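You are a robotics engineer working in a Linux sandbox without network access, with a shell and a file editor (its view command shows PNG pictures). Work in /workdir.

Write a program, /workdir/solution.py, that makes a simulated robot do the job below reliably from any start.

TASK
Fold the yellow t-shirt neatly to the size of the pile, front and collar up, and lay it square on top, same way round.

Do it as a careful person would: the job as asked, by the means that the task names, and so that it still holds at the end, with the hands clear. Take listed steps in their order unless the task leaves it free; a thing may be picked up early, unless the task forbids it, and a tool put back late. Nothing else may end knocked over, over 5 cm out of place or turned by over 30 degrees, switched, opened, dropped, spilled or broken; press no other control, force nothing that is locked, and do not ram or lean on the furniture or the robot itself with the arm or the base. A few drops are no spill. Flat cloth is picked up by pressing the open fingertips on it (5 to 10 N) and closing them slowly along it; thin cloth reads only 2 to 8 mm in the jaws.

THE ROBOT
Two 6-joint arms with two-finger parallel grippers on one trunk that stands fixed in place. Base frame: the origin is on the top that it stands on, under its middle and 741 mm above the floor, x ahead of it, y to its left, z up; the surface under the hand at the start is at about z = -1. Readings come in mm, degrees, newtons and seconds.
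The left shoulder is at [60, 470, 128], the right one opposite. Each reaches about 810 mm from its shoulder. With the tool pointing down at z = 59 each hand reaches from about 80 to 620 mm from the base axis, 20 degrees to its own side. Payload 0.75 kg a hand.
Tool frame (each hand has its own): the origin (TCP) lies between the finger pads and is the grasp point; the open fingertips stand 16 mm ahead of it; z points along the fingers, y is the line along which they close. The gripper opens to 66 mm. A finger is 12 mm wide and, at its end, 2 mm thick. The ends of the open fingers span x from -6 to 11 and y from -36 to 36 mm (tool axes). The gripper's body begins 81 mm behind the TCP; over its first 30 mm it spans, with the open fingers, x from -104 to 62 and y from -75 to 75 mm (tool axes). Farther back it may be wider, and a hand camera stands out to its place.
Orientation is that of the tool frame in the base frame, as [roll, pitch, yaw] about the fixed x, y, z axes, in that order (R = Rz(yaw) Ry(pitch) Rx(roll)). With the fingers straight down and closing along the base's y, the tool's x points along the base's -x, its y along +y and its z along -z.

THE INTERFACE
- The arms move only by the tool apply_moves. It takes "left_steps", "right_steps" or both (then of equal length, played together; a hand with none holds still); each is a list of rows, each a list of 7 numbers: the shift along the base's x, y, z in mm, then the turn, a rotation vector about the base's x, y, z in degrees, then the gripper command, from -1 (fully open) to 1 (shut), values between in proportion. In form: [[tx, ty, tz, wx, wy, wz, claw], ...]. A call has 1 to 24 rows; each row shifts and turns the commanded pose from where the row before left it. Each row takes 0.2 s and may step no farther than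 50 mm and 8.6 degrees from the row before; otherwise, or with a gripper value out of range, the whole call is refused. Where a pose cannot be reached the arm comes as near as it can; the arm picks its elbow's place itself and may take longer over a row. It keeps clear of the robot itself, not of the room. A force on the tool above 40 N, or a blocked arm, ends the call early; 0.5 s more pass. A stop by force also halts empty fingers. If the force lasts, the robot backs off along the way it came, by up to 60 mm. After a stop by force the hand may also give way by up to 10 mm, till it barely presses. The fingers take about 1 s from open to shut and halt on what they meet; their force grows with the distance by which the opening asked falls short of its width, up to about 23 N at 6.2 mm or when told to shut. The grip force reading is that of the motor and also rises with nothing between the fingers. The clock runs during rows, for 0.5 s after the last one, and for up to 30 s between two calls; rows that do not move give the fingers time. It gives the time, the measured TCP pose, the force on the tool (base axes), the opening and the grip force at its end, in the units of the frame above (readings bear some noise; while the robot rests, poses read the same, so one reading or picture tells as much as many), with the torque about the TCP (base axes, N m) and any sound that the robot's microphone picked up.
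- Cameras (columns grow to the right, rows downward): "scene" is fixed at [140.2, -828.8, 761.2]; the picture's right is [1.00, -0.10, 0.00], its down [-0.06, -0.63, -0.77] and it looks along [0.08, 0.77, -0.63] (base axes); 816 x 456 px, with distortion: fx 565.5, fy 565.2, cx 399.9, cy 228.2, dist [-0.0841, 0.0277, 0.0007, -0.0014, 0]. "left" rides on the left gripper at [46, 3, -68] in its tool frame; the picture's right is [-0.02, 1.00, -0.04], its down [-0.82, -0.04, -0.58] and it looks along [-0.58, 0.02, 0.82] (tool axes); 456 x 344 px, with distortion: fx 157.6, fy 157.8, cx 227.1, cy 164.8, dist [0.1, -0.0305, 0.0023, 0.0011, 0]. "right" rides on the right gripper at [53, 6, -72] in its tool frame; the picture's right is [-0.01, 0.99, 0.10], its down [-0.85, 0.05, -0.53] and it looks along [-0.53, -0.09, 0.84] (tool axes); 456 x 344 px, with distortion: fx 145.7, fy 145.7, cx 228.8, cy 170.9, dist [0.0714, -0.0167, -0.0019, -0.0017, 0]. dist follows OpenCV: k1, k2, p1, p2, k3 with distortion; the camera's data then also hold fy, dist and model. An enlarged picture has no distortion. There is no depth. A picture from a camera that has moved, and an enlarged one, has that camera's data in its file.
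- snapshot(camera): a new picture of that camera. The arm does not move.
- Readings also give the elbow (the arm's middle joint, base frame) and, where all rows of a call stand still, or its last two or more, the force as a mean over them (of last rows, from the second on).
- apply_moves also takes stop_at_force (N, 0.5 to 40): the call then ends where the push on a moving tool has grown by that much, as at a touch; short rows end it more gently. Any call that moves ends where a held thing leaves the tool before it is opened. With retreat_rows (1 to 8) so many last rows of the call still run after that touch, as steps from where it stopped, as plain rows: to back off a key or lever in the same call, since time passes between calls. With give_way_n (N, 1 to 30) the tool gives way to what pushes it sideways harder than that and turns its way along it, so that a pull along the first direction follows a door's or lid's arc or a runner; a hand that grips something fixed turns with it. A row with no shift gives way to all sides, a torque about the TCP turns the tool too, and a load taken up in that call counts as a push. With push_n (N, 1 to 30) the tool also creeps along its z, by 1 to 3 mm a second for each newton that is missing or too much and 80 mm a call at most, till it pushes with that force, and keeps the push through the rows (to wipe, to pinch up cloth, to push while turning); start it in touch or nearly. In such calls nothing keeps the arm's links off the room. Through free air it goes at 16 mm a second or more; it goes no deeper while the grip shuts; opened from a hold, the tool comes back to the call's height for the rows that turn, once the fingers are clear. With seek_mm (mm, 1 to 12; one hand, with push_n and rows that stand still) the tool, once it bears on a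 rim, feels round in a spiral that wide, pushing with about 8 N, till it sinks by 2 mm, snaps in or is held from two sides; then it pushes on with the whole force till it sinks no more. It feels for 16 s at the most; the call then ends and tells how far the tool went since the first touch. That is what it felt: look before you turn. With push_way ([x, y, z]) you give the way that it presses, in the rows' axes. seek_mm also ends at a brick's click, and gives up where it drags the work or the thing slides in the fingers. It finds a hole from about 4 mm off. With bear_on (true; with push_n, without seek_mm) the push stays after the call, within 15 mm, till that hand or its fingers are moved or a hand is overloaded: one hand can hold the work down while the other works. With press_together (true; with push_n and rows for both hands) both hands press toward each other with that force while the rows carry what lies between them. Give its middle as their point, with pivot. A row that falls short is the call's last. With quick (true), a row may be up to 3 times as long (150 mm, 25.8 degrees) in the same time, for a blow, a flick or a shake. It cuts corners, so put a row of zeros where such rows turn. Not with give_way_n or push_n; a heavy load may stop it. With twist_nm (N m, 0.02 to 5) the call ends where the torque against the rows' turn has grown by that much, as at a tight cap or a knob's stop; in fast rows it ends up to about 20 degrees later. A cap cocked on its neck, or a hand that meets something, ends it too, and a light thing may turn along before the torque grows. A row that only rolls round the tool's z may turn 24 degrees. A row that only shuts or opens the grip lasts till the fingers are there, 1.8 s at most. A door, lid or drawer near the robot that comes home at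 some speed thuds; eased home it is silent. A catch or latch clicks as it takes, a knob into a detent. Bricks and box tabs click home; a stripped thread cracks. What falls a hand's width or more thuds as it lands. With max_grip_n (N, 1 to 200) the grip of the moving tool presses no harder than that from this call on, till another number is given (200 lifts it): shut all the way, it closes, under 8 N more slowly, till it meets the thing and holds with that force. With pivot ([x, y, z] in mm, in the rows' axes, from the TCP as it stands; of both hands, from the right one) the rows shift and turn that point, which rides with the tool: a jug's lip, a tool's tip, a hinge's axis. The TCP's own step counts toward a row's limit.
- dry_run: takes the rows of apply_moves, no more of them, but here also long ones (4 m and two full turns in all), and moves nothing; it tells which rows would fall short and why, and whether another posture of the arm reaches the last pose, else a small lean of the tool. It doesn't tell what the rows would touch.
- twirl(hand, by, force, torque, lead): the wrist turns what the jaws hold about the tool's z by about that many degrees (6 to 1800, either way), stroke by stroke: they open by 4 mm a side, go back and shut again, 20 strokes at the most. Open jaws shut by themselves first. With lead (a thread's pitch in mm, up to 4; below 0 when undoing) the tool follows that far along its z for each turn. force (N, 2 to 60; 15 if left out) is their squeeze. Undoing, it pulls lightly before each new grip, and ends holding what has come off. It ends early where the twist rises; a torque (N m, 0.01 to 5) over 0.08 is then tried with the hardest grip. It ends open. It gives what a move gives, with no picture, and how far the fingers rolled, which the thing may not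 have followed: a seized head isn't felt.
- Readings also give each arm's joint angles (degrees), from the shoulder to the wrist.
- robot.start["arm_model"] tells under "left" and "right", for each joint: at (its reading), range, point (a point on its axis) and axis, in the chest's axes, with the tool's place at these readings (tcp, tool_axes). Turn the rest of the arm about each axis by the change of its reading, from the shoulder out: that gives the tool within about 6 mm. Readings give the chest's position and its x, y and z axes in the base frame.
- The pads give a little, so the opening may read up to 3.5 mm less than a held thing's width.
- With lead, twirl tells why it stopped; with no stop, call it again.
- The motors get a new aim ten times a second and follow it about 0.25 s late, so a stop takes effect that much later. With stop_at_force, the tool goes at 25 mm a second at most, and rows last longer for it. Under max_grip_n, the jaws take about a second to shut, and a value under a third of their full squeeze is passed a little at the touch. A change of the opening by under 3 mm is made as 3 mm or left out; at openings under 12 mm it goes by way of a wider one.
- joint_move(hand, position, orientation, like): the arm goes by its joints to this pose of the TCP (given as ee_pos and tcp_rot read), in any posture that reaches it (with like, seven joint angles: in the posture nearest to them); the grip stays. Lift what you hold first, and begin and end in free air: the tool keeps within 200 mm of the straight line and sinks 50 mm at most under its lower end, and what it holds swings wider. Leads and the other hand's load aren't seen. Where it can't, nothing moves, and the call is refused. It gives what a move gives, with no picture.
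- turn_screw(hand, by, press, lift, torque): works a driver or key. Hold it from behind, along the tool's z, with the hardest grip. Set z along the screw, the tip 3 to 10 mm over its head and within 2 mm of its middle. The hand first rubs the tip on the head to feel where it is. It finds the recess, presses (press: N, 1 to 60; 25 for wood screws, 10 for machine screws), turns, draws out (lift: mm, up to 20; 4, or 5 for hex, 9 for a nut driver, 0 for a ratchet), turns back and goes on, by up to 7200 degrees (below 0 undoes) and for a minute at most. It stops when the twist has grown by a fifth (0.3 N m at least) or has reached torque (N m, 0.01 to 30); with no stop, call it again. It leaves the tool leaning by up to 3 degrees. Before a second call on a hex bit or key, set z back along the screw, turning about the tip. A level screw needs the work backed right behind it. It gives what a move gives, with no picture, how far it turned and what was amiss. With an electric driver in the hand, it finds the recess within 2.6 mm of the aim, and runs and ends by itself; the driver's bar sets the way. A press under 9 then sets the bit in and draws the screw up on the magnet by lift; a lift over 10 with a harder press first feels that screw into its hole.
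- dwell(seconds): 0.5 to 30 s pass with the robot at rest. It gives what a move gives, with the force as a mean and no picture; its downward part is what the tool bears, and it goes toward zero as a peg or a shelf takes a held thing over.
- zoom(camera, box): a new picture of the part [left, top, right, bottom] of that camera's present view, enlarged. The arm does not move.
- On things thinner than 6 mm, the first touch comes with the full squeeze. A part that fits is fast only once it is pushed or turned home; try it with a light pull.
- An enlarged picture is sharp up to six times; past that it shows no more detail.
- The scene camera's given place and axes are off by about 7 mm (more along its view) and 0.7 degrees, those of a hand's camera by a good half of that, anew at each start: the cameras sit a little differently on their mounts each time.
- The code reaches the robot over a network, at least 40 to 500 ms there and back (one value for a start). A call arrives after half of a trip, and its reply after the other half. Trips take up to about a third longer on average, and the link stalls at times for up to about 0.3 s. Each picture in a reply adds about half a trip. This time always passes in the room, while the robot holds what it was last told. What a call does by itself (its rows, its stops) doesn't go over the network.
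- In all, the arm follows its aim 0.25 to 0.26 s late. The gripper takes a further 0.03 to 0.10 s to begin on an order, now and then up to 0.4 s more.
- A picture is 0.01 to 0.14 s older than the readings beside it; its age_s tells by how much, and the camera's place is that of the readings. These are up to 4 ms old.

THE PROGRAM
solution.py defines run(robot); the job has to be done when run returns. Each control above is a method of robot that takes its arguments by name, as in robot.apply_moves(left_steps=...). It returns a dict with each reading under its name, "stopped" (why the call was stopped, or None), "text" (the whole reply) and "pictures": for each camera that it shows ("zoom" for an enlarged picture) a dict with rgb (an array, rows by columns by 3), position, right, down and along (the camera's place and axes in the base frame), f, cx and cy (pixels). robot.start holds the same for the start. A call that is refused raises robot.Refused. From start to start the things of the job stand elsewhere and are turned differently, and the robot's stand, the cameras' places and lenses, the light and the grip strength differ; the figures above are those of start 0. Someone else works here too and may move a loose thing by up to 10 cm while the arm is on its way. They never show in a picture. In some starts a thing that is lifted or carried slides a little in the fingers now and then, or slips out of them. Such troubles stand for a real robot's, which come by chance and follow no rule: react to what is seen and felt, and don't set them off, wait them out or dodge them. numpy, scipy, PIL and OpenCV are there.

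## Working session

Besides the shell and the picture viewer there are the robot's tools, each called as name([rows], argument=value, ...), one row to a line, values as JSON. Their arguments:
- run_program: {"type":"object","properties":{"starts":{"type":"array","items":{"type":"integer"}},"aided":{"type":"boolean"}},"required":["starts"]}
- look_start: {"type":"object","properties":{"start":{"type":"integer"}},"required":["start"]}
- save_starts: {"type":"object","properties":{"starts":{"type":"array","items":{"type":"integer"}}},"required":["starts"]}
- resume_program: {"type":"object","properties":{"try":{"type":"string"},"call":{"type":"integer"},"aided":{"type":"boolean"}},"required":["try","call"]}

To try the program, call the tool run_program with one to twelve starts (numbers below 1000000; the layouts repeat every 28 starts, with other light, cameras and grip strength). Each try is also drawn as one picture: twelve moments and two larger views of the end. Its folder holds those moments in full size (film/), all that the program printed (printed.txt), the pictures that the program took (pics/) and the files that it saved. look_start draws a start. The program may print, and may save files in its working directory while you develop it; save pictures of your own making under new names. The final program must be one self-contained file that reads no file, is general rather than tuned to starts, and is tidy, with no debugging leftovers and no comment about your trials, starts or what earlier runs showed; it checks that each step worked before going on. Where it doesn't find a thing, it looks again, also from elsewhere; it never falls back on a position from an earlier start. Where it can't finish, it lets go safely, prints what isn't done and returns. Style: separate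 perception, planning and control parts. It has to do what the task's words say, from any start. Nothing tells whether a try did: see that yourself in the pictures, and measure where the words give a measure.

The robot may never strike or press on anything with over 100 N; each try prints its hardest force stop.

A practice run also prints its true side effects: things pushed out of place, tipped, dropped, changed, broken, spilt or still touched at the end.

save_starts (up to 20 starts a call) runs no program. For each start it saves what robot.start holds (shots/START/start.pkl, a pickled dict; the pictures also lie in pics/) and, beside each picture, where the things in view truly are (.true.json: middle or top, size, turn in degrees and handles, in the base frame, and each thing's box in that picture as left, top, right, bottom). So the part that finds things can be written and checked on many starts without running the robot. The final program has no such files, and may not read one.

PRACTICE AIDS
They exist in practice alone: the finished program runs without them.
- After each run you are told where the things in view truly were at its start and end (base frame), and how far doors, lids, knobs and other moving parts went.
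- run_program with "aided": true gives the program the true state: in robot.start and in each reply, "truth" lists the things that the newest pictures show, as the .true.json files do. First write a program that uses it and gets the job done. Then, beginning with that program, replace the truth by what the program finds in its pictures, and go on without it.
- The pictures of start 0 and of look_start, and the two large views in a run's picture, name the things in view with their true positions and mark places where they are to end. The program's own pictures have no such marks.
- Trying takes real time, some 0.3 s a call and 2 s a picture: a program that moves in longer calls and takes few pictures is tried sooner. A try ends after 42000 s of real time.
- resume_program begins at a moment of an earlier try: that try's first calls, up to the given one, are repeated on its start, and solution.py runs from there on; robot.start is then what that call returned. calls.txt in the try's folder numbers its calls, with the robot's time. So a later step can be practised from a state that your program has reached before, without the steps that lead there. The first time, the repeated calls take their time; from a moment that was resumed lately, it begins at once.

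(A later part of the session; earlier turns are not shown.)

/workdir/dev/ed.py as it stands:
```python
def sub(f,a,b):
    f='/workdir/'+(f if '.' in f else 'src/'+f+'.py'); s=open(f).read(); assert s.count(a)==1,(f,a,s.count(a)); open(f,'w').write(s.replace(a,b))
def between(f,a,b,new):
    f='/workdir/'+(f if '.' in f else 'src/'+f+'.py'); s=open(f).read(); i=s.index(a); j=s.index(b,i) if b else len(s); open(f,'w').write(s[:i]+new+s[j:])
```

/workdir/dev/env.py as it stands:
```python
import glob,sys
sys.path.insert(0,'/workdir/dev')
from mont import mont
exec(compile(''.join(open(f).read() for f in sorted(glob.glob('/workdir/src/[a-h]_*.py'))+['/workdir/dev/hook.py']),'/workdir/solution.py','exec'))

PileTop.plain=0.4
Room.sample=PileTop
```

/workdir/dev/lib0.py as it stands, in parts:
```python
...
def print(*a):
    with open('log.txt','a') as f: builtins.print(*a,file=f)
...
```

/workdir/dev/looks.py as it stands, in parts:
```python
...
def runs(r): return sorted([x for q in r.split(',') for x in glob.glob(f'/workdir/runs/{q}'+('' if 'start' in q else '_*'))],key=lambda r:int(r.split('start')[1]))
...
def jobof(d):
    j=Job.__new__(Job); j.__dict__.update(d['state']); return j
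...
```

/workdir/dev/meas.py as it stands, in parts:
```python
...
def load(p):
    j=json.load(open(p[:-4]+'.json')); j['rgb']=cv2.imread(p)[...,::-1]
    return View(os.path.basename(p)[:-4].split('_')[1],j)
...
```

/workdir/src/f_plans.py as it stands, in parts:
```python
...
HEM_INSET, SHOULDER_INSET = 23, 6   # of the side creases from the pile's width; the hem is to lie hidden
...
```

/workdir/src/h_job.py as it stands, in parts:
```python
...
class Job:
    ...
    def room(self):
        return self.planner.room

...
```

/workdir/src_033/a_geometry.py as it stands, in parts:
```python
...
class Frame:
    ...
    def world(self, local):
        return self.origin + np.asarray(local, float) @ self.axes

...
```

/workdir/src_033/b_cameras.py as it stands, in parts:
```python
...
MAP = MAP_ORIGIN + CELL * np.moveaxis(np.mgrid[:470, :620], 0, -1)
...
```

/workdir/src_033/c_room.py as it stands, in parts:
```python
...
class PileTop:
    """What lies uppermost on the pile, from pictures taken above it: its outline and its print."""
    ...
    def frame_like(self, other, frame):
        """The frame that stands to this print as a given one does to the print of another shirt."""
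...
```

```bash
cd /workdir; cat src/g_control.py; cd dev; ls; cat build.sh; cat mainr.py; cat z2.py; cat meas.py; cat res.py
```

```text
# ======================================================================================
# Control
# ======================================================================================

OPEN, AJAR, SHUT = -1.0, 0.1, 1.0
PRESS = 7.0
CREEP = 3.5     # how far a hand gives way from its shoulder as it presses
WIDEST_OPENING, HELD_OPENING = 66.0, 0.4


def claw_for(opening):
    return 1 - 2 * opening / WIDEST_OPENING


class Arms:
    """Moves the hands in true, calibrated coordinates.  `moving` says which of the two take part."""

    def __init__(self, robot, calibration, planner):
        self.robot, self.calibration, self.planner = robot, calibration, planner
        self.reading = robot.start
        self.claws = np.array([OPEN, OPEN])
        self.aim = self.poses()

    def poses(self):
        return np.array([pose_from(hand, *turn_joints(hand, *read_tool(self.reading, hand),
                                                      self.calibration.offsets(hand)))
                         for hand in HANDS])

    def holding(self, least=HELD_OPENING):
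        openings = np.array([self.reading[hand + "_opening"] for hand in HANDS])
        return (self.claws == SHUT) & (openings > least)

    def tension(self):
        """How hard the hands are pulled toward each other."""
        pull = np.subtract(self.reading["right_force"], self.reading["left_force"])
        return pull @ unit((self.aim[0] - self.aim[1])[:3]) / 2

    def view(self, camera):
        picture = self.robot.snapshot(camera=camera)["pictures"][camera]
        return self.calibration.correct(View(camera, picture))

    def send(self, rows, moving, **options):
        """Plays rows (n x 2 x 7)."""
        for first in range(0, len(rows), 24):
            steps = {hand + "_steps": np.array(rows)[first:first + 24, k].tolist()
                     for k, hand in enumerate(HANDS) if moving[k]}
            try:
                self.reading = self.robot.apply_moves(**steps, **options)
                shortfalls = re.findall(r"would meet[^;]*; short by ([\d.]+) mm", self.reading["text"])
                blocked = any(float(shortfall) > 12 for shortfall in shortfalls)
                trouble = "the robot is in its own way" if blocked else self.reading["stopped"]
            except self.robot.Refused as refusal:
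                trouble = refusal
            if trouble:
                self.aim = self.poses()
                raise Setback(f"a move ended early: {trouble}")

    def rows(self, track, shift, turn):
        """Rows as long as is allowed along a track, in the motors' own coordinates."""
        places, turns = [], []
        for k, hand in enumerate(HANDS):
            tools = [turn_joints(hand, pose[:3], tool_axes(pose), -self.calibration.offsets(hand))
                     for pose in track[:, k]]
            places.append([tip - TCP_TO_TIP * axes[:, 2] for tip, axes in tools])
            turns.append([axes for _, axes in tools])
        places, turns = np.array(places), np.array(turns)

        def step(i, j):
            between = Rotation.from_matrix(turns[:, j] @ np.swapaxes(turns[:, i], 1, 2))
            row = np.c_[places[:, j] - places[:, i], between.as_rotvec(degrees=True)]
            return row, max(norm(row[:, :3]).max() / shift, norm(row[:, 3:]).max() / turn)

        rows, i = [], 0
        for j in range(1, len(track)):
            if j == len(track) - 1 or step(i, j + 1)[1] > 1:
                row, size = step(i, j)
                parts = int(size) + 1
                rows, i = rows + [np.c_[row / parts, self.claws]] * parts, j
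        return rows

    def still(self):
        return np.c_[np.zeros((2, 6)), self.claws]

    def follow(self, track, moving, speed):
        quick = speed > 245
        rows = self.rows(track, speed / 5, 20 if quick else 8.4) + [self.still()] * quick
        self.aim = track[-1].copy()
        self.send(rows, moving, quick=quick)
        lag = self.poses() - self.aim
        lag[:, 5] = wrap(lag[:, 5])
        if norm(lag[moving, :3]).max() > 45:
            self.aim = self.poses()
            raise Setback("a hand did not get where it was sent")
        if quick:
            self.aim[moving] += 0.5 * lag[moving]

    def move(self, waypoints, moving=BOTH, speed=200):
        """Goes through waypoints at up to a speed in mm/s."""
        self.follow(self.planner.patient_track(self.aim, waypoints, moving), moving, speed)

    def travel(self, goal, moving=BOTH):
        """Takes empty hands to a goal quickly."""
        self.follow(self.planner.free_track(self.aim, goal, moving), moving, 500)

    def trim(self, goal, moving):
        """Takes out what the soft joints have left over."""
        for _ in range(2):
            left_over = (goal - self.poses()) * [1, 1, 1, 0, 0, 0]
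            off = moving & (norm(left_over * [1, 1, 0.5, 0, 0, 0]) > 4.5)
            if off.any():
                self.move([self.aim + 0.8 * left_over], off)

    def level(self):
        """Brings both hands to one height, so that what hangs from them hangs straight."""
        sag = self.aim[:, 2].mean() - self.poses()[:, 2]
        if np.ptp(sag) > 5:
            self.carry([self.aim + np.outer(sag, [0, 0, 1, 0, 0, 0])])

    def grip(self, claw, moving=BOTH):
        self.claws[moving] = claw
        self.send([self.still()], moving)

    def approach(self, goal, moving, opening):
        self.claws[moving] = claw_for(opening)
        self.travel(raised(goal, 110), moving)
        self.move([raised(goal, 50)], moving)

    def press(self, goal, moving, claw, hover):
        """Comes down on a place, presses the fingertips on it and then sets the claws."""
        above = raised(goal, hover + 6)
        above[:, :2] -= CREEP * unit(goal[:, :2] - SHOULDERS)
        self.move([above], moving)
        left_over = (above - self.poses()) * [0.6, 0.6, 0.7, 0, 0, 0]
        self.move([raised(self.aim + left_over, -6)], moving)
        rows = [self.still()] * int(3 + hover / 4)
        self.claws[moving] = claw
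        self.send(rows + [self.still()], moving, push_n=PRESS, push_way=[0, 0, -1])
        self.aim[moving, 2] = self.poses()[moving, 2] - 5

    def pinch(self, goal, moving, hover, least):
        """Pinches up cloth and tells whether each moving hand holds that much of it; if not, they let go."""
        self.press(goal, moving, SHUT, hover)
        caught = self.holding(least)[moving].all()
        if not caught:
            self.move([raised(self.aim, 15)], moving)
            self.let_go(moving)
        return caught

    def carry(self, waypoints, moving=BOTH, speed=190):
        self.move(waypoints, moving, speed)
        if not self.holding()[moving].all():
            raise Setback("the cloth slipped out of the fingers")

    def withdraw(self, moving=BOTH):
        """Lifts the hands off the work: back along the fingers, or else away from the robot."""
        moving = moving & (self.aim[:, 2] < 200)
        if not moving.any():
            return
        away = raised(self.aim, 50)
        away[:, :3] -= 40 * tool_axes(self.aim)[..., 2]
        try:
            self.move([away], moving, speed=240)
        except Setback:
            self.move([self.aim + [60, 0, 90, 0, 0, 0]], moving, speed=240)

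    def let_go(self, moving=BOTH):
        self.grip(AJAR, moving)
        self.withdraw(moving)

    def smooth_off(self, strokes, moving=BOTH, opening=16):
        """Opens a little and strokes the held edges flat on the way out."""
        self.grip(claw_for(opening), moving)
        end = self.aim + np.c_[strokes, np.zeros((2, 4))]
        try:
            self.move([end, raised(end, 70)], moving, speed=120)
        except Setback:
            self.withdraw(moving)


build.sh
cal1.py
cal2.py
cal3.py
dry.py
e1.py
e2.py
e3.py
e4.py
e5.py
e6.py
e7.py
ed.py
env.py
fake.py
fin.py
fin2.py
fin3.py
flat.py
grid.py
hook.py
hov.py
lib0.py
lib1.py
lifts.py
looks.py
main.py
main22.py
main25.py
mainr.py
meas.py
mont.py
near2.py
res.py
resume.txt
seq.py
seq2.py
show.py
solution_027.py
solution_033.py
state_129.pkl
state_130.pkl
state_132.pkl
state_133.pkl
state_134.pkl
state_135.pkl
state_136.pkl
state_139.pkl
stg.py
sumr.sh
t_body.py
t_body2.py
t_body3.py
t_cal.py
t_col.py
t_cov.py
t_fold.py
t_hem.py
t_map.py
t_mv.py
t_near.py
t_neck.py
t_neck2.py
t_off.py
t_pile.py
t_place.py
t_plan.py
t_reach.py
t_room.py
t_sc.py
t_side.py
t_stack.py
t_tr.py
t_true.py
t_x.py
vis.py
w2.py
when.py
x1.py
x2.py
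z1.py
z2.py
cd /workdir; cat src/[a-h]_*.py dev/hook.py dev/${1:-main}.py > solution.py; python -m py_compile solution.py
def run(robot):
    job=Job(instrument(robot))
    for _ in range(3):
        job.step()
        if job.last is None: return
    print(job.is_done())
from looks import *
src=open('/workdir/dev/meas.py').read(); exec(src[src.index('def rect'):src.index('def one')])
rows=[]
for r in [x for q in sys.argv[1:] for x in runs(q)]:
    row=[]; F=None; seen=set()
    for f in sorted(glob.glob(r+'/*_look.pkl'))[:5]:
        d=pickle.load(open(f,'rb')); j=jobof(d); s=find_shirt(d['views'],j.room); t=tr(d)
        if F is None: A,L=s.axis(j.place.along); F=Frame(A.world((L/2,0)),-A.along)
        k=len(seen); seen.add(f); b=fit_block(s.mask,0,j.place.along)
        print(r[-12:],k,[[*A.local(np.array(c)).round().astype(int).tolist(),int(c[2])] for c in t['own_corners']],'neck',A.local(np.array(t['neck'])).round(),'top',t['top_z'],b.size.round())
        if k==0: continue
        vs=d['views']; full=lambda a,b:np.where(a.max(-1,keepdims=True)>0,a,b)
        ims=[rect(v,F,j.room.table+5,260) for v in vs[:2]]
        if k<3: row.append(full(ims[k%2],ims[1-k%2]))
        else: row+=[im[:,130:390] for im in ims]
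    ps=sorted(glob.glob(r+'/*_pile.pkl'))
    if ps:
        d=pickle.load(open(ps[-1],'rb')); P=jobof(d).room.pile
        im=full(*[rect(v,P.frame,P.top+20,260) for v in d['views']]).copy(); cv2.rectangle(im,(165,145),(355,375),(0,0,255),1); row.append(im[:,130:390])
    row=np.hstack(row); row=np.pad(row,((0,0),(0,2340-row.shape[1]),(0,0))); cv2.putText(row,r[-12:],(5,25),0,0.8,(0,0,255),2); rows.append(row)
im=np.vstack(rows); cv2.imwrite('/workdir/pics/z2.png',cv2.resize(im,None,fx=.7,fy=.7,interpolation=cv2.INTER_AREA))
import sys,glob,os,json,pickle
from multiprocessing import Pool
exec(compile(''.join(open(f).read() for f in sorted(glob.glob('/workdir/src/[a-h]_*.py'))),'sol','exec'))
cv2.setNumThreads(1)
def load(p):
    j=json.load(open(p[:-4]+'.json')); j['rgb']=cv2.imread(p)[...,::-1]
    return View(os.path.basename(p)[:-4].split('_')[1],j)
def pics(d): return sorted([p for p in glob.glob(d+'/pics/*.png') if not os.path.basename(p).startswith('000')],key=lambda p:int(os.path.basename(p).split('_')[0]))
def setup(d):
    n=d.split('start')[-1]; cache=d+'/cal.pkl'
    start=pickle.load(open(f'/workdir/shots/{n}/start.pkl','rb'))
    cal=Calibration(start); ps=pics(d)
    views=[load(p) for p in ps[:23]]
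    if os.path.exists(cache):
        cal.errors,cal.clear,pts=pickle.load(open(cache,'rb')); [cal.correct(v) for v in views]
    else:
        pts=cal.fit(views); pickle.dump((cal.errors,cal.clear,pts),open(cache,'wb'))
    room=map_room(views[1:],pts)
    top=PileTop([cal.correct(load(p)) for p in ps[23:25]],room,room.pile.top-6)
    room=replace(room,pile=top.block(room.pile.top),sample=top)
    return cal,room,ps
def over_pile(cal,room,ps):
    out=[]
    for i,p in enumerate(ps[23:],23):
        j=json.load(open(p[:-4]+'.json')); q=np.array(j['position'])
        if abs(q[2]-room.pile.top-420)<30 and norm(q[:2]-room.pile.frame.origin)<45: out.append(i)
    return [(a,b) for a,b in zip(out,out[1:]) if b==a+1]
def rect(view,F,h,half=170):
    g=np.moveaxis(np.mgrid[half:-half:-1.,half:-half:-1.],0,-1); w=F.world(g)
    local=(np.dstack([w,np.full(w.shape[:2],h)])-view.place)@view.axes
    px=view.centre+view.focal*view.distort(local[...,:2]/np.maximum(local[...,2:],1e-3))
    return cv2.remap(view.rgb,px.astype(np.float32),None,cv2.INTER_CUBIC)[...,::-1].copy()
def one(d):
    cal,room,ps=setup(d); P=room.pile
    prs=over_pile(cal,room,ps)
    last=[cal.correct(load(p)) for p in ps[-2:]]
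    prev=[cal.correct(load(p)) for p in (ps[prs[-2][0]],ps[prs[-2][1]])]
    t0=PileTop(prev,room,P.top-6); B=t0.block(P.top); room=replace(room,pile=B,sample=t0)
    top=PileTop(last,room,P.top+20); l=B.frame.local(MAP[top.mask]); ov=np.r_[l.max(0),-l.min(0)]-[114.5,94.5]*2
    sc,F=top.frame_like(t0,B.frame)
    txt=f"{d[-8:]} pile {B.size.round()} moved {P.frame.local(B.frame.origin).round()} {wrap(bearing(B.frame.along)-bearing(P.frame.along)):.0f}deg over(collar,left,fold,right) {ov.round()} size-{(ov[:2]+ov[2:]).round()} print angle {wrap(bearing(F.along)-bearing(B.frame.along)):.0f} off {B.frame.local(F.origin).round()} looks {len(prs)}"
    ims=[rect(v,B.frame,P.top+20) for v in last]
    for im in ims:
        cv2.rectangle(im,(170-95,170-115),(170+95,170+115),(0,0,255),1); cv2.rectangle(im,(170-120,170-140),(170+120,170+140),(255,255,255),1)
    t=np.hstack(ims); cv2.putText(t,d.split('start')[-1],(5,22),0,0.7,(0,0,255),2)
    return txt,t
if __name__=='__main__':
    ds=sorted(glob.glob(f'/workdir/runs/{sys.argv[1]}_start*'),key=lambda d:int(d.split('start')[-1]))
    with Pool(4) as pool: R=pool.map(one,ds)
    for t,_ in R: print(t)
    T=[t for _,t in R]
    while len(T)%3: T.append(T[0]*0)
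    cv2.imwrite('/workdir/pics/meas.png',np.vstack([np.hstack(T[i:i+3]) for i in range(0,len(T),3)]))
from env import *
src=open('/workdir/dev/meas.py').read(); exec(src[src.index('def load'):src.index('def over_pile')])
for a in sys.argv[2:]:
    n,k=a.split('/'); d=f'/workdir/runs/{sys.argv[1]}_start{n}'
    cal,room,ps=setup(d); room.table=room.pile.top-59; pl=choose_place(room)
    st=dict(calibration=cal,planner=Planner(room),place=pl,last='hem',held=pl.world([(25,-150),(25,150)]),trail=pl.along,lifts=['hem'],misses=0,tried=[],stackings=0)
    pickle.dump(st,open(f'/workdir/dev/state_{n}.pkl','wb'))
    i=[int(os.path.basename(p).split('_')[0]) for p in ps].index(int(k))
    print(a,[l.strip() for l in open(d+'/calls.txt') if 'snapshot' in l][i])
```

```bash
cd /workdir/dev; python - <<'E'
from ed import sub
sub('f_plans','HEM_INSET, SHOULDER_INSET = 23, 6 ','HEM_INSET, SHOULDER_INSET = 13, 6 ')
sub('f_plans','SLANT = 0\n','SLANT = 40\n')
E
sh build.sh mainr; cat hook.py; cat stg.py
```

```text
# ---------------------------------------------------------------- development harness
import sys, types, pickle, time, json, os, traceback, glob, builtins
np.set_printoptions(precision=1, suppress=True, linewidth=220)
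_m=types.ModuleType('sol'); sys.modules['sol']=_m
for _k,_v in list(globals().items()):
    if isinstance(_v,type) and _v.__module__==__name__: _v.__module__='sol'; setattr(_m,_k,_v)
def log(*a):
    with open('log.txt','a') as f: builtins.print(*a,file=f)
def START(): return int(os.getcwd().split('start')[1].split('_')[0].split('/')[0])
class Spy:
    def __init__(s,robot): s._r=robot; s.start=robot.start; s.Refused=robot.Refused; s.n=0; s.truth=robot.start.get('truth')
    def __getattr__(s,k):
        def f(**kw):
            s.n+=1; t=time.time()
            try: r=getattr(s._r,k)(**kw)
            except s.Refused as e: log('  REFUSED',e); raise
            if r.get('truth'): s.truth=r['truth']
            if k=='apply_moves':
                A=s.job.arms; A.reading=r; P=A.poses(); who='/'.join(x.name for x in traceback.extract_stack()[-5:-2])
                for i,h in enumerate(HANDS):
                    if h+'_steps' in kw: log('  #%d [%.0f] t%.0f'%(s.n,time.time()-t,r['t']),who,len(kw[h+'_steps']),h[0],A.aim[i].round().astype(int),'err',(P[i]-A.aim[i])[:3],'F',r[h+'_force'],'op',r[h+'_opening'])
                ex=[l[:170] for l in r['text'].split('\n') if ':' in l and not any(l.startswith(k) for k in('t:','left_','right_','chest','left joints','right joints'))]
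                if ex or r['stopped']: log('   !!',r['stopped'],ex)
            return r
        return f
def _wrap(owner,name,post):
    old=owner[name] if isinstance(owner,dict) else getattr(owner,name)
    def new(*a,**k):
        r=None
        try: r=old(*a,**k); return r
        finally: post(a,r)
    owner.__setitem__(name,new) if isinstance(owner,dict) else setattr(owner,name,new)
def instrument(robot):
    spy=Spy(robot)
    def save(kind,**d):
        d.update(state={k:v for k,v in spy.job.__dict__.items() if k!='arms'},truth=spy.truth,aim=spy.job.arms.aim,claws=spy.job.arms.claws,reading={k:v for k,v in spy.job.arms.reading.items() if k!='pictures'})
        pickle.dump(d,open('%03d_%s.pkl'%(spy.n,kind),'wb')); log('SAVED',spy.n,kind)
    _wrap(globals(),'find_shirt',lambda a,r:save('look',views=a[0]))
    _wrap(Job,'choose_lift',lambda a,r:log('LIFT',r and r[0]))
    for n in ('lies_flat','is_strip','is_parcel','lies_square'): _wrap(globals(),n,lambda a,r,n=n:log('CHECK',n,r))
    for n in ('fetch','take_off_pile','fold_sides','fold_half','stack'): _wrap(Job,n,lambda a,r,n=n:log('DID',n))
    _wrap(Job,'survey',lambda a,r:log('ROOM',a[0].room.pile,a[0].room.table,a[0].room.wall,a[0].place))
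    _wrap(globals(),'map_room',lambda a,r:(save('survey',views=a[0],points=a[1]),log({k:v for k,v in spy.job.calibration.errors.items()})))
    _wrap(Job,'views_of',lambda a,r:save('pile',views=r))
    _wrap(Shirt,'shift_seen',lambda a,r:(log('SHIFT',a[1].camera,a[2],r),pickle.dump((a[1],a[2],a[3],r,a[0].edge,spy.job.arms.poses()),open('%03d_hover_%s.pk'%(spy.n,a[1].camera),'wb'))))
    _wrap(Setback,'__init__',lambda a,r:any(x.name in('choose_hold','free_track','patient_track') for x in traceback.extract_stack()) and 'safe' in a[1] or log('SETBACK',a[1:]))
    old=Job.__init__
    def init(job,rb):
        spy.job=job
        if robot.start.get('t',1)==0: return old(job,rb)
        if os.path.exists('/workdir/dev/state_%d.pkl'%START()):
            job.__dict__.update(pickle.load(open('/workdir/dev/state_%d.pkl'%START(),'rb'))); job.arms=Arms(spy,job.calibration,job.planner); return
        f=[f for f in open('/workdir/dev/resume.txt').read().split() if 'start%d/'%START() in f][0]; d=pickle.load(open(f,'rb')); job.__dict__.update(d['state']); spy.n=int(os.path.basename(f)[:3])
        spy.start=d['reading']; job.arms=Arms(spy,job.calibration,job.planner); job.arms.aim=d['aim']; job.arms.claws=d['claws']
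    Job.__init__=init
    return spy
from meas import *
def groups(room,ps):
    G=[]
    for p in ps[25:]:
        q=np.array(json.load(open(p[:-4]+'.json'))['position']); n=int(os.path.basename(p).split('_')[0])
        kind='c' if q[2]<250 else 'P' if norm(q[:2]-room.pile.frame.origin)<22 and abs(q[2]-room.pile.top-420)<14 else 'L'
        if G and G[-1][0]==kind and n-G[-1][2]<=(2 if kind=='c' else 4): G[-1][1].append(p); G[-1][2]=n
        else: G.append([kind,[p],n])
    return G
def one(d):
    cal,room,ps=setup(d); room.table=room.pile.top-59; P=room.pile; pl=choose_place(room); G=groups(room,ps)
    s=''.join({'c':'2' if len(g[1])==2 else g[1][0].split('_')[-1][0],'P':'P','L':'.'}[g[0]] for g in G)
    out=[d[-3:]+' '+s]; rows=[]
    F=Frame(np.array([320.,130]),heading(0))
    def tile(g,label):
        vs=[cal.correct(load(p)) for p in g[1]]; sh=find_shirt(vs,room); b=fit_block(sh.mask,0,pl.along)
        im=cv2.resize(rect(vs[0],F,0,280),(210,210),interpolation=cv2.INTER_AREA)
        ok={'flat':lies_flat,'strip':is_strip,'parcel':is_parcel}[label](sh,P,pl.along)
        cv2.putText(im,f'{d[-3:]}/{g[2]} {b.size[0]:.0f}x{b.size[1]:.0f} {sh.area/b.size.prod():.2f}',(2,14),0,0.45,(255,255,255) if ok else (0,0,255),1 if ok else 2)
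        return im
    for m in re.finditer(r'\.[lr]{4,}\.(2+\.)?(P2+P)?',s):
        i=m.start(); j=s.index('.',i+1); row=[tile(G[i],'flat'),tile(G[j],'strip')]
        if m.group(1): row.append(tile(G[m.end(1)-1],'parcel'))
        if m.group(2):
            a,b=[rect(cal.correct(load(p)),P.frame,P.top+20) for p in G[m.end(2)-1][1][:2]]
            im=np.where(a.max(-1,keepdims=True)>0,a,b); cv2.rectangle(im,(75,55),(265,285),(0,0,255) if m.end()<len(s) else (255,255,255),2); row.append(cv2.resize(im,(210,210),interpolation=cv2.INTER_AREA))
        rows.append(np.hstack(row+[row[0]*0]*(4-len(row))))
    return '\n'.join(out),rows
if __name__=='__main__':
    ds=sorted(glob.glob(f'/workdir/runs/{sys.argv[1]}_start*'))
    with Pool(2) as pool: R=pool.map(one,ds)
    print('\n'.join(t for t,_ in R)); T=sum((r for _,r in R),[])
    if len(T)%2: T.append(T[0]*0)
    cv2.imwrite('/workdir/pics/stg.png',np.vstack([np.hstack(T[i:i+2]) for i in range(0,len(T),2)]))
```

View /workdir/pics/z2.png

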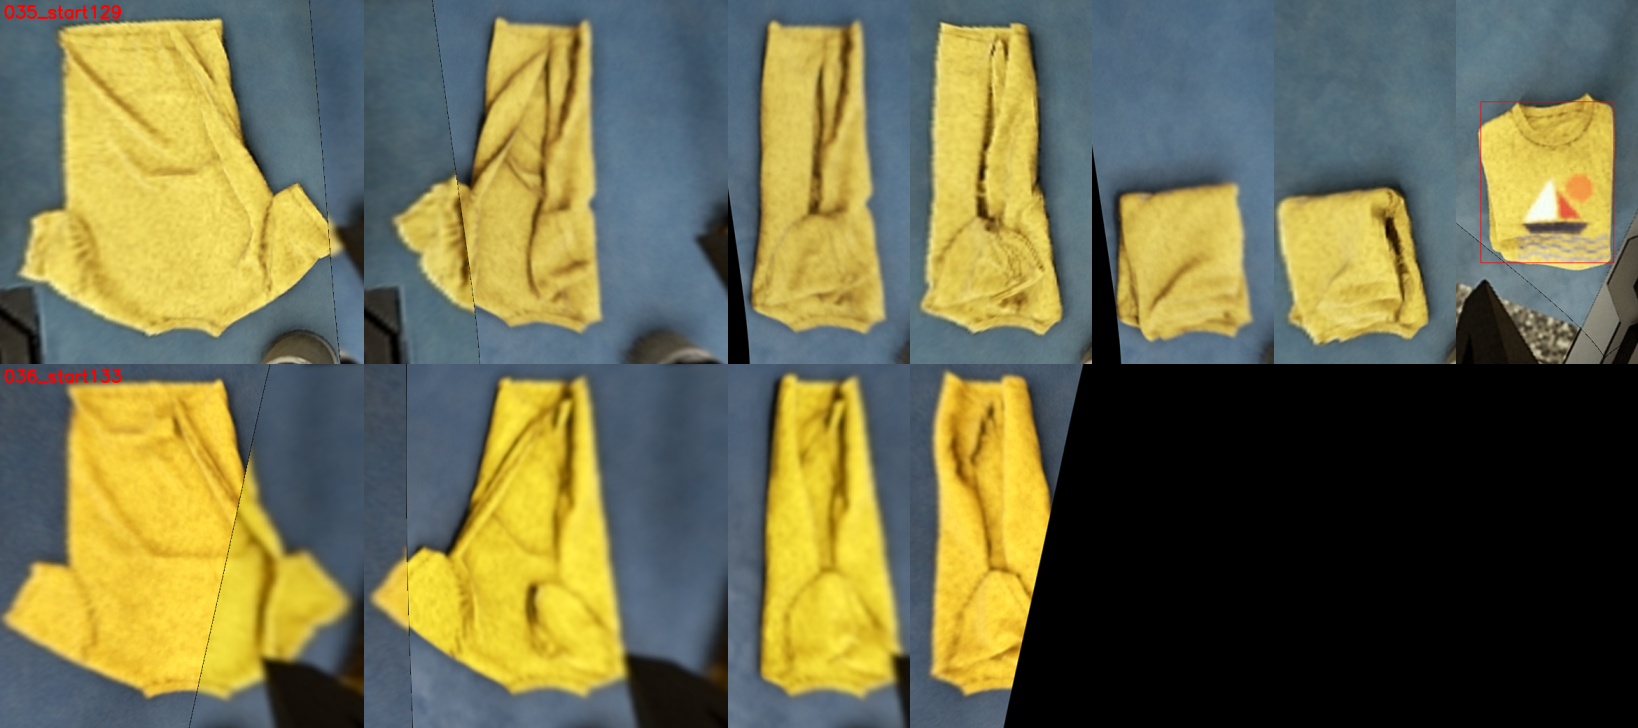

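resume_program(try="033_start129", call=117, aided=true)

```text
start 129: the program ran to its end; ended at 317 s after 105 calls; force stops 0; side effects: none; picture: runs/037_start129/film.png
truly, at the start (base frame, mm): yellow t-shirt middle [182.0, 112.0, 24.0], its own corners (two of the hem, then the upper outer ends) [[200.0, 106.0, 0.0], [163.0, 162.0, 0.0], [140.0, 197.0, 4.0], [251.0, 41.0, 0.0]], the middle of its top edge [176.0, 226.0, 0.0], 24% lying open; price sign middle [565.0, -233.0, 50.0], turned -69.0 degrees; picnic flask middle [316.0, -792.0, 85.0], turned -85.0 degrees; paper plates box middle [629.0, -753.0, 159.0], turned -77.0 degrees; folded yellow t-shirt middle [130.0, -203.0, 51.0], turned -66.0 degrees; picnic beaker middle [222.0, -800.0, 40.0], turned -85.0 degrees; folded yellow t-shirt middle [141.0, -201.0, 29.0], turned -65.0 degrees; folded yellow t-shirt middle [134.0, -197.0, 9.0], turned -67.0 degrees
truly, at the end (base frame, mm): yellow t-shirt middle [119.0, -217.0, 79.0], its own corners (two of the hem, then the upper outer ends) [[159.0, -135.0, 63.0], [175.0, -229.0, 67.0], [202.0, -253.0, 64.0], [171.0, -225.0, 68.0]], the middle of its top edge [238.0, -179.0, 63.0], 27% lying open; folded yellow t-shirt middle [130.0, -203.0, 51.0], turned -66.0 degrees; folded yellow t-shirt middle [141.0, -201.0, 29.0], turned -65.0 degrees; folded yellow t-shirt middle [134.0, -197.0, 9.0], turned -67.0 degrees
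False
```

resume_program(try="033_start133", call=137, aided=true)

```text
start 133: the program ran to its end; ended at 324 s after 104 calls; force stops 0; side effects: none; picture: runs/038_start133/film.png
truly, at the start (base frame, mm): yellow t-shirt middle [197.0, 35.0, 23.0], its own corners (two of the hem, then the upper outer ends) [[215.0, 29.0, -1.0], [177.0, 84.0, -1.0], [152.0, 118.0, 3.0], [269.0, -33.0, -2.0]], the middle of its top edge [187.0, 149.0, -1.0], 24% lying open; folded yellow t-shirt middle [174.0, -245.0, 50.0], turned -106.0 degrees; folded yellow t-shirt middle [182.0, -253.0, 28.0], turned -105.0 degrees; folded yellow t-shirt middle [178.0, -244.0, 8.0], turned -107.0 degrees; price sign middle [517.0, -423.0, 49.0], turned -54.0 degrees
truly, at the end (base frame, mm): yellow t-shirt middle [158.0, -246.0, 77.0], its own corners (two of the hem, then the upper outer ends) [[235.0, -236.0, 66.0], [164.0, -291.0, 79.0], [214.0, -298.0, 61.0], [203.0, -292.0, 66.0]], the middle of its top edge [283.0, -286.0, 62.0], 30% lying open; folded yellow t-shirt middle [174.0, -245.0, 50.0], turned -106.0 degrees; folded yellow t-shirt middle [182.0, -253.0, 28.0], turned -105.0 degrees; folded yellow t-shirt middle [178.0, -244.0, 8.0], turned -107.0 degrees
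False
```

resume_program(try="033_start139", call=136, aided=true)

```text
start 139: the program ran to its end; ended at 426 s after 117 calls; force stops 0; side effects: none; picture: runs/039_start139/film.png
truly, at the start (base frame, mm): yellow t-shirt middle [171.0, 41.0, 20.0], its own corners (two of the hem, then the upper outer ends) [[185.0, 28.0, -5.0], [177.0, 94.0, -5.0], [172.0, 136.0, -1.0], [201.0, -53.0, -5.0]], the middle of its top edge [218.0, 146.0, -5.0], 24% lying open; price sign middle [477.0, -281.0, 45.0], turned -62.0 degrees; paper plates box middle [512.0, -852.0, 154.0], turned -83.0 degrees; folded yellow t-shirt middle [128.0, -203.0, 46.0], turned -104.0 degrees; folded yellow t-shirt middle [136.0, -213.0, 25.0], turned -103.0 degrees; folded yellow t-shirt middle [131.0, -205.0, 4.0], turned -106.0 degrees
truly, at the end (base frame, mm): yellow t-shirt middle [107.0, -208.0, 75.0], its own corners (two of the hem, then the upper outer ends) [[173.0, -204.0, 65.0], [151.0, -260.0, 66.0], [158.0, -218.0, 81.0], [154.0, -255.0, 74.0]], the middle of its top edge [214.0, -236.0, 58.0], 25% lying open; folded yellow t-shirt middle [128.0, -203.0, 46.0], turned -104.0 degrees; folded yellow t-shirt middle [136.0, -213.0, 25.0], turned -103.0 degrees; folded yellow t-shirt middle [131.0, -205.0, 4.0], turned -106.0 degrees
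True
```

```bash
cd /workdir/dev; python z2.py 037 038 039
```

```text
037_start129 0 [[13, -143, 9], [18, 144, 6], [360, 235, 4], [360, -207, 1]] neck [439.  -2.] top 30.0 [447. 447.]
037_start129 1 [[10, -150, 9], [44, 16, 13], [332, 225, 6], [354, -209, 0]] neck [431.   4.] top 30.0 [454. 421.]
037_start129 2 [[20, -21, 14], [58, 18, 10], [359, 45, 21], [319, -210, 0]] neck [425.   3.] top 36.0 [434. 293.]
037_start129 3 [[24, -15, 4], [58, 18, 10], [361, 62, 15], [355, 24, 26]] neck [429.  16.] top 34.0 [438. 175.]
037_start129 4 [[421, -26, 23], [384, 31, 8], [354, 67, 10], [352, 28, 21]] neck [428.  25.] top 49.0 [214. 178.]
038_start133 0 [[15, -147, 10], [14, 145, 12], [364, 226, 4], [351, -239, 10]] neck [440.   2.] top 24.0 [449. 466.]
038_start133 1 [[9, -143, 11], [41, 13, 16], [333, 230, 4], [343, -236, 9]] neck [433.   5.] top 23.0 [467. 468.]
038_start133 2 [[36, -24, 12], [40, 3, 12], [358, 31, 30], [328, -238, 6]] neck [428.   0.] top 32.0 [455. 332.]
038_start133 3 [[42, -16, 7], [40, 2, 12], [368, 54, 21], [354, 49, 26]] neck [426.   8.] top 39.0 [449. 191.]
038_start133 4 [[372, 17, 19], [353, 42, 18], [374, 49, 13], [361, 50, 14]] neck [425.   6.] top 46.0 [231. 192.]
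039_start139 0 [[1, -147, -2], [12, 152, 3], [348, 235, 3], [346, -223, 3]] neck [429.  -6.] top 22.0 [437. 471.]
039_start139 1 [[-5, -144, -2], [45, 0, 10], [315, 233, 2], [328, -227, 4]] neck [419.   2.] top 18.0 [448. 467.]
039_start139 2 [[24, -24, 9], [39, -5, 0], [322, -14, 24], [304, -222, 10]] neck [413.   2.] top 27.0 [440. 310.]
039_start139 3 [[28, -22, 10], [39, -5, 0], [332, 7, 5], [345, 52, 18]] neck [416.  14.] top 35.0 [441. 180.]
039_start139 4 [[376, 17, 0], [383, 25, 5], [329, 5, 3], [345, 53, 9]] neck [413.  16.] top 36.0 [209. 181.]
```

View /workdir/pics/z2.png

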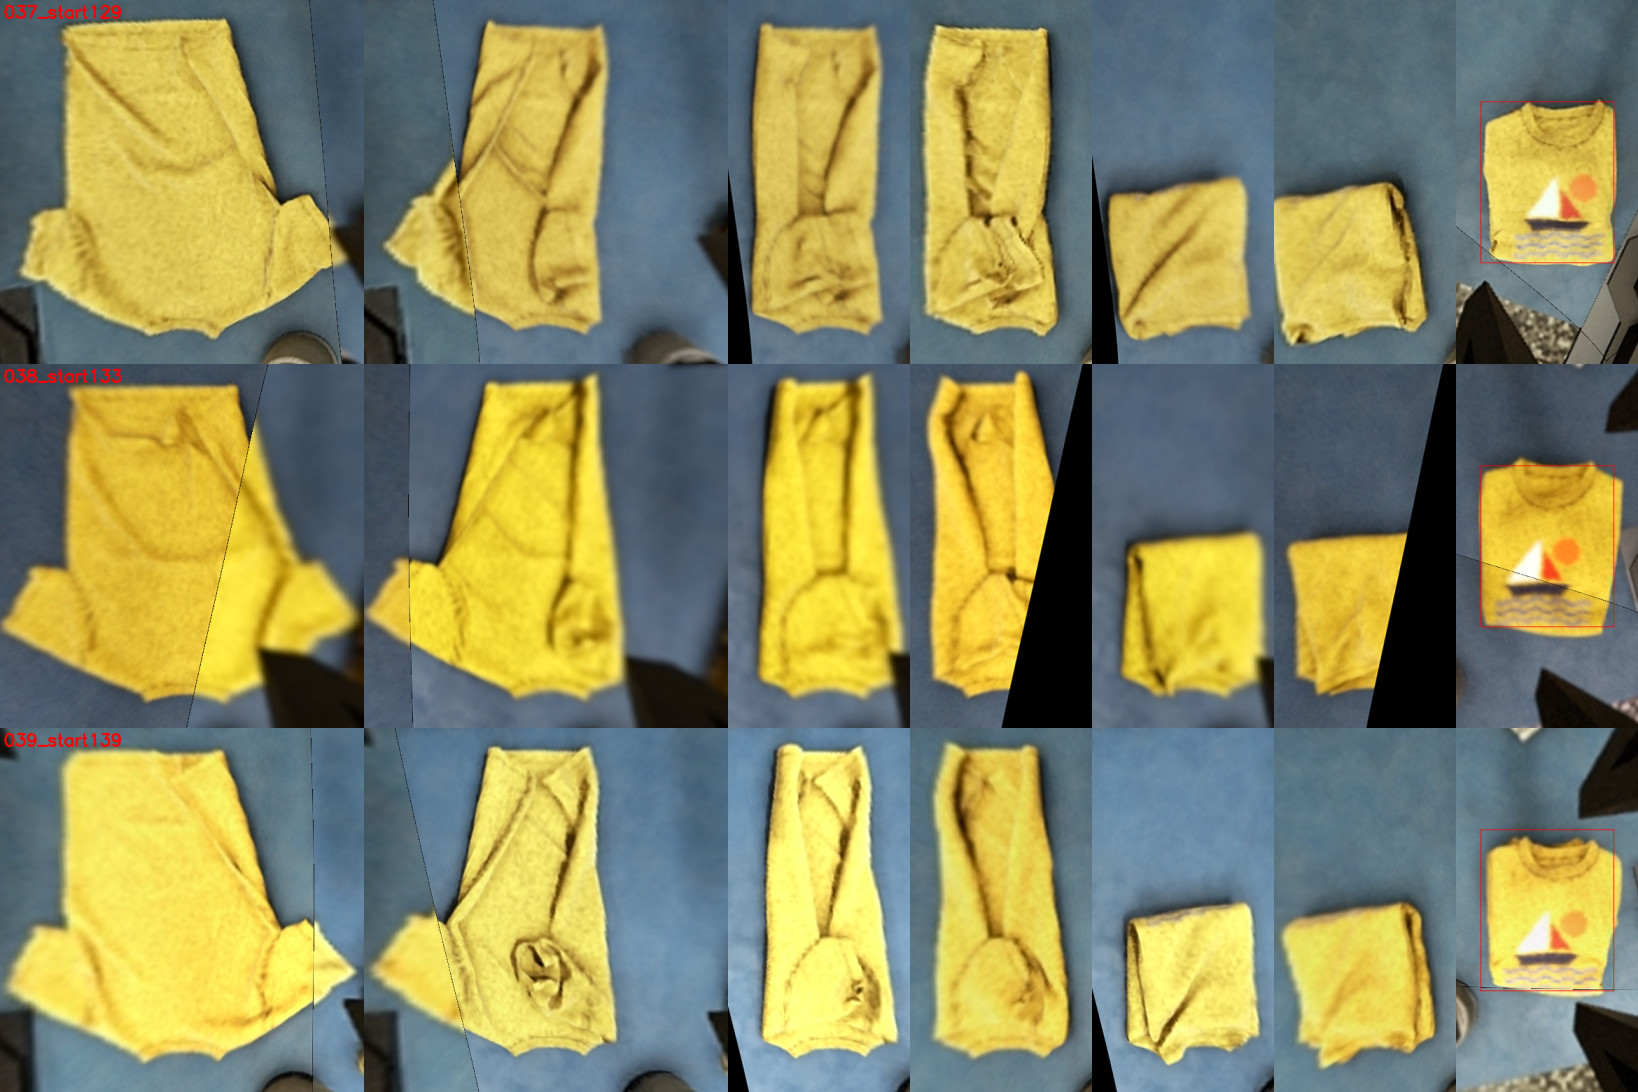

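```bash
cd /workdir/dev; cat looks.py | head -30; cat > sq.py <<'E'
from looks import *
for r in [x for q in sys.argv[1:] for x in runs(q)]:
    ps=sorted(glob.glob(r+'/*_pile.pkl'))
    if len(ps)<2: continue
    d=pickle.load(open(ps[-1],'rb')); room=jobof(d).room; pile=room.pile
    top = PileTop(d['views'], room, pile.top + 20)
    local = pile.frame.local(MAP[top.mask])
    overhang = np.array([local.max(0), -local.min(0)]) - pile.size / 2
    likeness, frame = top.frame_like(room.sample, pile.frame)
    ends = np.outer([0.4, -0.4], [pile.size[0], 0])
    print(r[-12:],'over(collar,left,fold,right)',overhang.ravel().round(),'like %.2f'%likeness,'astray',(pile.frame.local(frame.world(ends)) - ends).round().ravel())
E
python sq.py 035 037 038 039; sed -n 1,60p ../runs/039_start139/log.txt | cut -c1-170
```

```text
from env import *
def fused(views,z):
    A=[v.from_above(z) for v in views]
    w=np.array([s*(1/(norm(MAP-v.place[:2])+150))**8 for (a,s),v in zip(A,views)])+1e-40
    return (sum(a*x[...,None] for (a,s),x in zip(A,w))/w.sum(0)[...,None]*np.any([s for a,s in A],0)[...,None]).astype(np.uint8)[:,:,::-1].copy()
def crop(im,x=(0,620),y=(-180,440),k=1):
    a=(to_cells([x[0],y[0]])*k).astype(int); b=(to_cells([x[1],y[1]])*k).astype(int)
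    return im[max(a[1],0):b[1],max(a[0],0):b[0]][::-1,::-1].copy()
def mark(im,p,c,r=3): cv2.circle(im,tuple(to_cells(np.array(p[:2])).round().astype(int)),r,c,-1)
def line(im,ps,c,closed=False): cv2.polylines(im,[(to_cells(np.array(ps))*8).round().astype(np.int32)],closed,c,1,cv2.LINE_AA,3)
def tr(d,n='yellow t-shirt'):
    t=[t for t in d['truth'] or [] if t['name']==n]; return max(t,key=lambda t:t['centre'][2]) if t else None
def rect(b): return b.frame.world(b.size/2*np.array([[1,1],[1,-1],[-1,-1],[-1,1]]))
def draw(f,extra=None,**kw):
    d=pickle.load(open(f,'rb')); room=d['state']['planner'].room
    if 'pile' in os.path.basename(f):
        im=fused(d['views'],room.pile.top); line(im,rect(room.pile),(0,0,255),True); t=tr(d,'folded yellow t-shirt'); c=room.pile.frame.origin
        if t: line(im,rect(Block(Frame(np.array(t['centre'][:2]),heading(t['yaw'])),np.array(t['size'][:2]),0)),(255,0,255),True)
        im=crop(im,c[0]+np.array([-200,200]),c[1]+np.array([-200,200]))
    else:
        im=fused(d['views'],room.table+3); t=tr(d)
        if t:
            for p in t['own_corners'][:2]: mark(im,p,(0,0,255))
            for p in t['own_corners'][2:]: mark(im,p,(255,0,255))
            mark(im,t['neck'],(255,0,0))
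        if extra: extra(im,d,room)
        im=crop(im,**kw)
    cv2.putText(im,f.split('start')[1].split('_')[0],(4,14),0,0.45,(255,255,255),1); return im
def runs(r): return sorted([x for q in r.split(',') for x in glob.glob(f'/workdir/runs/{q}'+('' if 'start' in q else '_*'))],key=lambda r:int(r.split('start')[1]))
if __name__=='__main__':
035_start129 over(collar,left,fold,right) [14.  5. 14.  4.] like 0.98 astray [ 13. -16.  13. -23.]
037_start129 over(collar,left,fold,right) [ 5. -1.  8.  6.] like 0.96 astray [ 14. -28.  14. -25.]
038_start133 over(collar,left,fold,right) [14.  3. 18. 14.] like 0.98 astray [16. -4. 16.  3.]
039_start139 over(collar,left,fold,right) [-6. -6. 10. 14.] like 0.98 astray [  8. -16.   8. -13.]
  #1 [1] t239 look/travel/follow 2 l [300 260 390   8 -15 -90] err [ 0.  -1.6 -0.2] F [0.6, 0.5, -1.4] op 65.4
  #1 [1] t239 look/travel/follow 2 r [ 300 -100  380    2   30   90] err [-0.1 -0.1  5.2] F [3.5, 3.6, 4.1] op 65.9
  #4 [1] t242 look/travel/follow 3 l [320 380 410  16  -3 -90] err [-0.5 -2.4  2.3] F [-0.5, -0.6, -2.2] op 65.4
  #4 [1] t242 look/travel/follow 3 r [ 300 -160  390    9   10   90] err [-3.9 -3.3  6.3] F [-2.1, -3.7, -5.6] op 65.9
SAVED 6 look
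SAVED 6 look
CHECK lies_flat True
  #7 [2] t246 take/travel/follow 4 l [270 450 360  16   0 -45] err [-4.1  0.6  9.5] F [1.3, -1.6, 3.4] op 65.4
  #8 [2] t248 approach/travel/follow 6 r [486 -21 103  13   9   3] err [-11.5  -0.5  -4.5] F [-5.4, -6.5, -2.0] op 32.0
  #9 [1] t250 approach/move/follow 2 r [486 -21  43  13   3   3] err [-2.1 -4.4 -1.2] F [-4.6, -5.5, 0.0] op 32.0
SHIFT right [486.1 -21.4] [ 8 -4]
  #11 [1] t252 press/move/follow 1 r [492 -28  11  15   1   3] err [ 1.  -5.5  4.5] F [1.8, 0.1, 1.7] op 32.0
  #12 [2] t253 press/move/follow 1 r [491 -25   2  15   1   3] err [ 1.  -6.7  2.5] F [-1.1, -1.1, 1.3] op 32.0
  #13 [12] t256 pinch/pinch/press 7 r [491 -25   2  15   1   3] err [0.6 0.2 0.1] F [-0.9, -0.9, 8.2] op 0.0
  #14 [5] t257 pinch/move/follow 1 r [491 -25  12  15   1   3] err [-2.5 -3.9 -9.5] F [-2.8, -4.1, 0.5] op 0.0
  #15 [8] t258 pinch/let_go/grip 1 r [491 -25  12  15   1   3] err [-2.2 -4.1 -9.5] F [-3.4, -4.3, 1.2] op 29.9
  #16 [7] t260 withdraw/move/follow 3 r [480 -25 100  17   2   3] err [  0.8  -7.8 -27.5] F [0.2, -0.2, -3.0] op 30.1
  #17 [1] t261 approach/travel/follow 2 r [486 -21 103  17   5   3] err [ -4.   -2.  -23.7] F [2.8, 2.4, -1.1] op 33.0
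  #18 [1] t262 approach/move/follow 2 r [486 -21  43  14   2   3] err [-3.  -1.2  3.4] F [-4.6, -4.6, 0.0] op 33.0
SHIFT right [486.1 -21.4] [ 6 -6]
  #20 [1] t264 press/move/follow 1 r [490 -30  11  15   1   3] err [-2.8  0.6  6.9] F [1.2, 0.6, 0.5] op 33.0
  #21 [1] t266 press/move/follow 1 r [491 -30   0  15   1   3] err [-1.6  0.3  7.2] F [0.9, 0.3, 0.7] op 33.0
  #22 [11] t268 pinch/pinch/press 7 r [491 -30   0  15   1   3] err [0.3 4.3 2. ] F [1.5, 2.7, 9.3] op 2.4
  #23 [16] t271 carry/move/follow 7 r [480 107  14  29  23   3] err [ 2.7 -5.3 -5.6] F [-3.2, -7.1, 4.4] op 2.2
  #24 [5] t272 trim/move/follow 1 r [478 111  18  30  24   3] err [ 4.7 -7.9 -9.3] F [-3.8, -8.1, 2.6] op 2.2
  #25 [12] t273 trim/move/follow 1 r [476 114  22  30  25   3] err [  2.5  -5.3 -12. ] F [1.1, 1.4, 1.1] op 2.2
  #26 [17] t274 fold_over/smooth_off/grip 1 r [476 114  22  30  25   3] err [  1.3  -3.8 -11.4] F [-1.6, -1.9, 1.8] op 16.0
  #27 [21] t276 smooth_off/move/follow 5 r [475 128  92  34  31   3] err [ -2.9  -3.2 -35.1] F [-0.4, 0.4, -2.0] op 16.3
  #28 [1] t278 look/travel/follow 6 l [300 260 390   8 -15 -90] err [-0.6  4.7 -3. ] F [-1.9, 2.0, -4.3] op 65.4
  #28 [1] t278 look/travel/follow 6 r [ 300 -100  380    2   30   90] err [  4.8   5.6 -14.8] F [0.4, 0.5, -1.8] op 65.8
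  #31 [1] t281 look/travel/follow 3 l [320 380 410  16  -3 -90] err [-1.3 -1.6 -3.6] F [-0.3, -0.5, -2.5] op 65.4
  #31 [1] t281 look/travel/follow 3 r [ 300 -160  390    9   10   90] err [ 1.4 -3.6  4.3] F [-2.8, -3.9, -5.2] op 65.8
SAVED 33 look
SAVED 33 look
  #34 [2] t285 take/travel/follow 4 r [ 270 -450  360   16    0   45] err [-0.3 -3.2  5.9] F [1.4, 0.5, 3.0] op 65.8
  #35 [2] t287 approach/travel/follow 7 l [209 -59 103   0   0   4] err [-0.2  6.8 -4. ] F [-2.4, 9.2, -1.7] op 31.5
  #36 [1] t289 approach/move/follow 2 l [209 -59  43   0   0   4] err [0.  0.4 3.3] F [1.2, -1.9, 1.2] op 31.5
SHIFT left [209.2 -58.7] [5 0]
  #38 [2] t291 press/move/follow 1 l [213 -55  11   0   0   4] err [-4.5 -0.5  5.4] F [0.6, -1.1, 1.6] op 31.5
  #39 [7] t292 press/move/follow 1 l [216 -55   1   0   0   4] err [-5.4  0.2  4.9] F [-0.2, -0.8, 1.6] op 31.5
  #40 [109] t299 pinch/pinch/press 7 l [216 -55   1   0   0   4] err [-4.4 -3.5 -3.6] F [1.0, -4.6, 7.7] op 2.6
  #41 [50] t302 carry/move/follow 13 l [193 180   9   2 -25   4] err [-5.5  0.2  1.2] F [1.5, -3.7, -0.4] op 2.2
  #42 [17] t304 trim/move/follow 1 l [197 180   8   2 -25   4] err [-6.2  2.3  2.1] F [-1.0, 0.1, -0.6] op 2.2
  #43 [18] t305 fold_over/smooth_off/grip 1 l [197 180   8   2 -25   4] err [-5.3  1.7  2.6] F [0.5, 0.7, 1.5] op 16.3
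  #44 [21] t307 smooth_off/move/follow 4 l [196 194  78   2 -25   4] err [-8.   4.  -4.2] F [-0.8, 0.7, -2.4] op 16.3
  #45 [1] t308 take/travel/follow 2 r [ 270 -450  360   16    0   45] err [-0.6 -2.4  3.8] F [1.1, -1.8, 2.1] op 65.8
  #46 [1] t310 approach/travel/follow 5 l [513 276 103  24  -5 -13] err [-10.3  -0.1  -2.2] F [-4.1, 2.0, -1.4] op 32.3
  #47 [1] t311 approach/move/follow 2 l [513 276  43  24  -5 -13] err [-0.9 -3.   4.8] F [0.8, -0.6, 0.6] op 32.3
SHIFT left [513.4 275.8] [4 2]
  #49 [1] t314 press/move/follow 1 l [514 279  11  24  -5 -13] err [ 0.8 -3.3  6. ] F [1.2, -0.1, 1.8] op 32.3
  #50 [3] t315 press/move/follow 1 l [514 281   1  24  -5 -13] err [-0.4 -3.3  5.6] F [0.9, -1.0, 2.0] op 32.3
  #51 [27] t317 pinch/pinch/press 7 l [514 281   1  24  -5 -13] err [ 4.3 -5.5 -0.6] F [0.5, -1.2, 9.0] op 2.6
  #52 [35] t320 carry/move/follow 7 l [486 154  12  13  20 -13] err [-1.5  4.5 -9.3] F [-3.8, 5.5, 1.4] op 2.6
  #53 [16] t321 trim/move/follow 1 l [487 151  19  13  20 -13] err [ -0.2   5.1 -10.4] F [-4.5, 4.6, 0.4] op 2.6
  #54 [20] t323 fold_over/smooth_off/grip 1 l [487 151  19  13  20 -13] err [ -0.2   5.1 -10.4] F [0.6, -0.5, 0.1] op 15.5
  #55 [19] t324 smooth_off/move/follow 4 l [484 137  89  13  20 -13] err [ -0.3   4.4 -22.1] F [-1.6, 1.9, -1.8] op 15.5
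  #56 [2] t327 look/travel/follow 6 l [300 260 390   8 -15 -90] err [  3.4  -4.7 -12.8] F [-0.2, 0.5, -2.7] op 65.9
  #56 [2] t327 look/travel/follow 6 r [ 300 -100  380    2   30   90] err [-1.3  1.5 -3.4] F [-3.2, -3.4, -3.1] op 65.8
  #59 [1] t329 look/travel/follow 3 l [320 380 410  16  -3 -90] err [ 1.9 -3.3 -1.6] F [-1.0, -0.3, -3.0] op 65.9
  #59 [1] t329 look/travel/follow 3 r [ 300 -160  390    9   10   90] err [ 0.7  1.3 -1.2] F [-2.3, -3.5, -5.9] op 65.8
```

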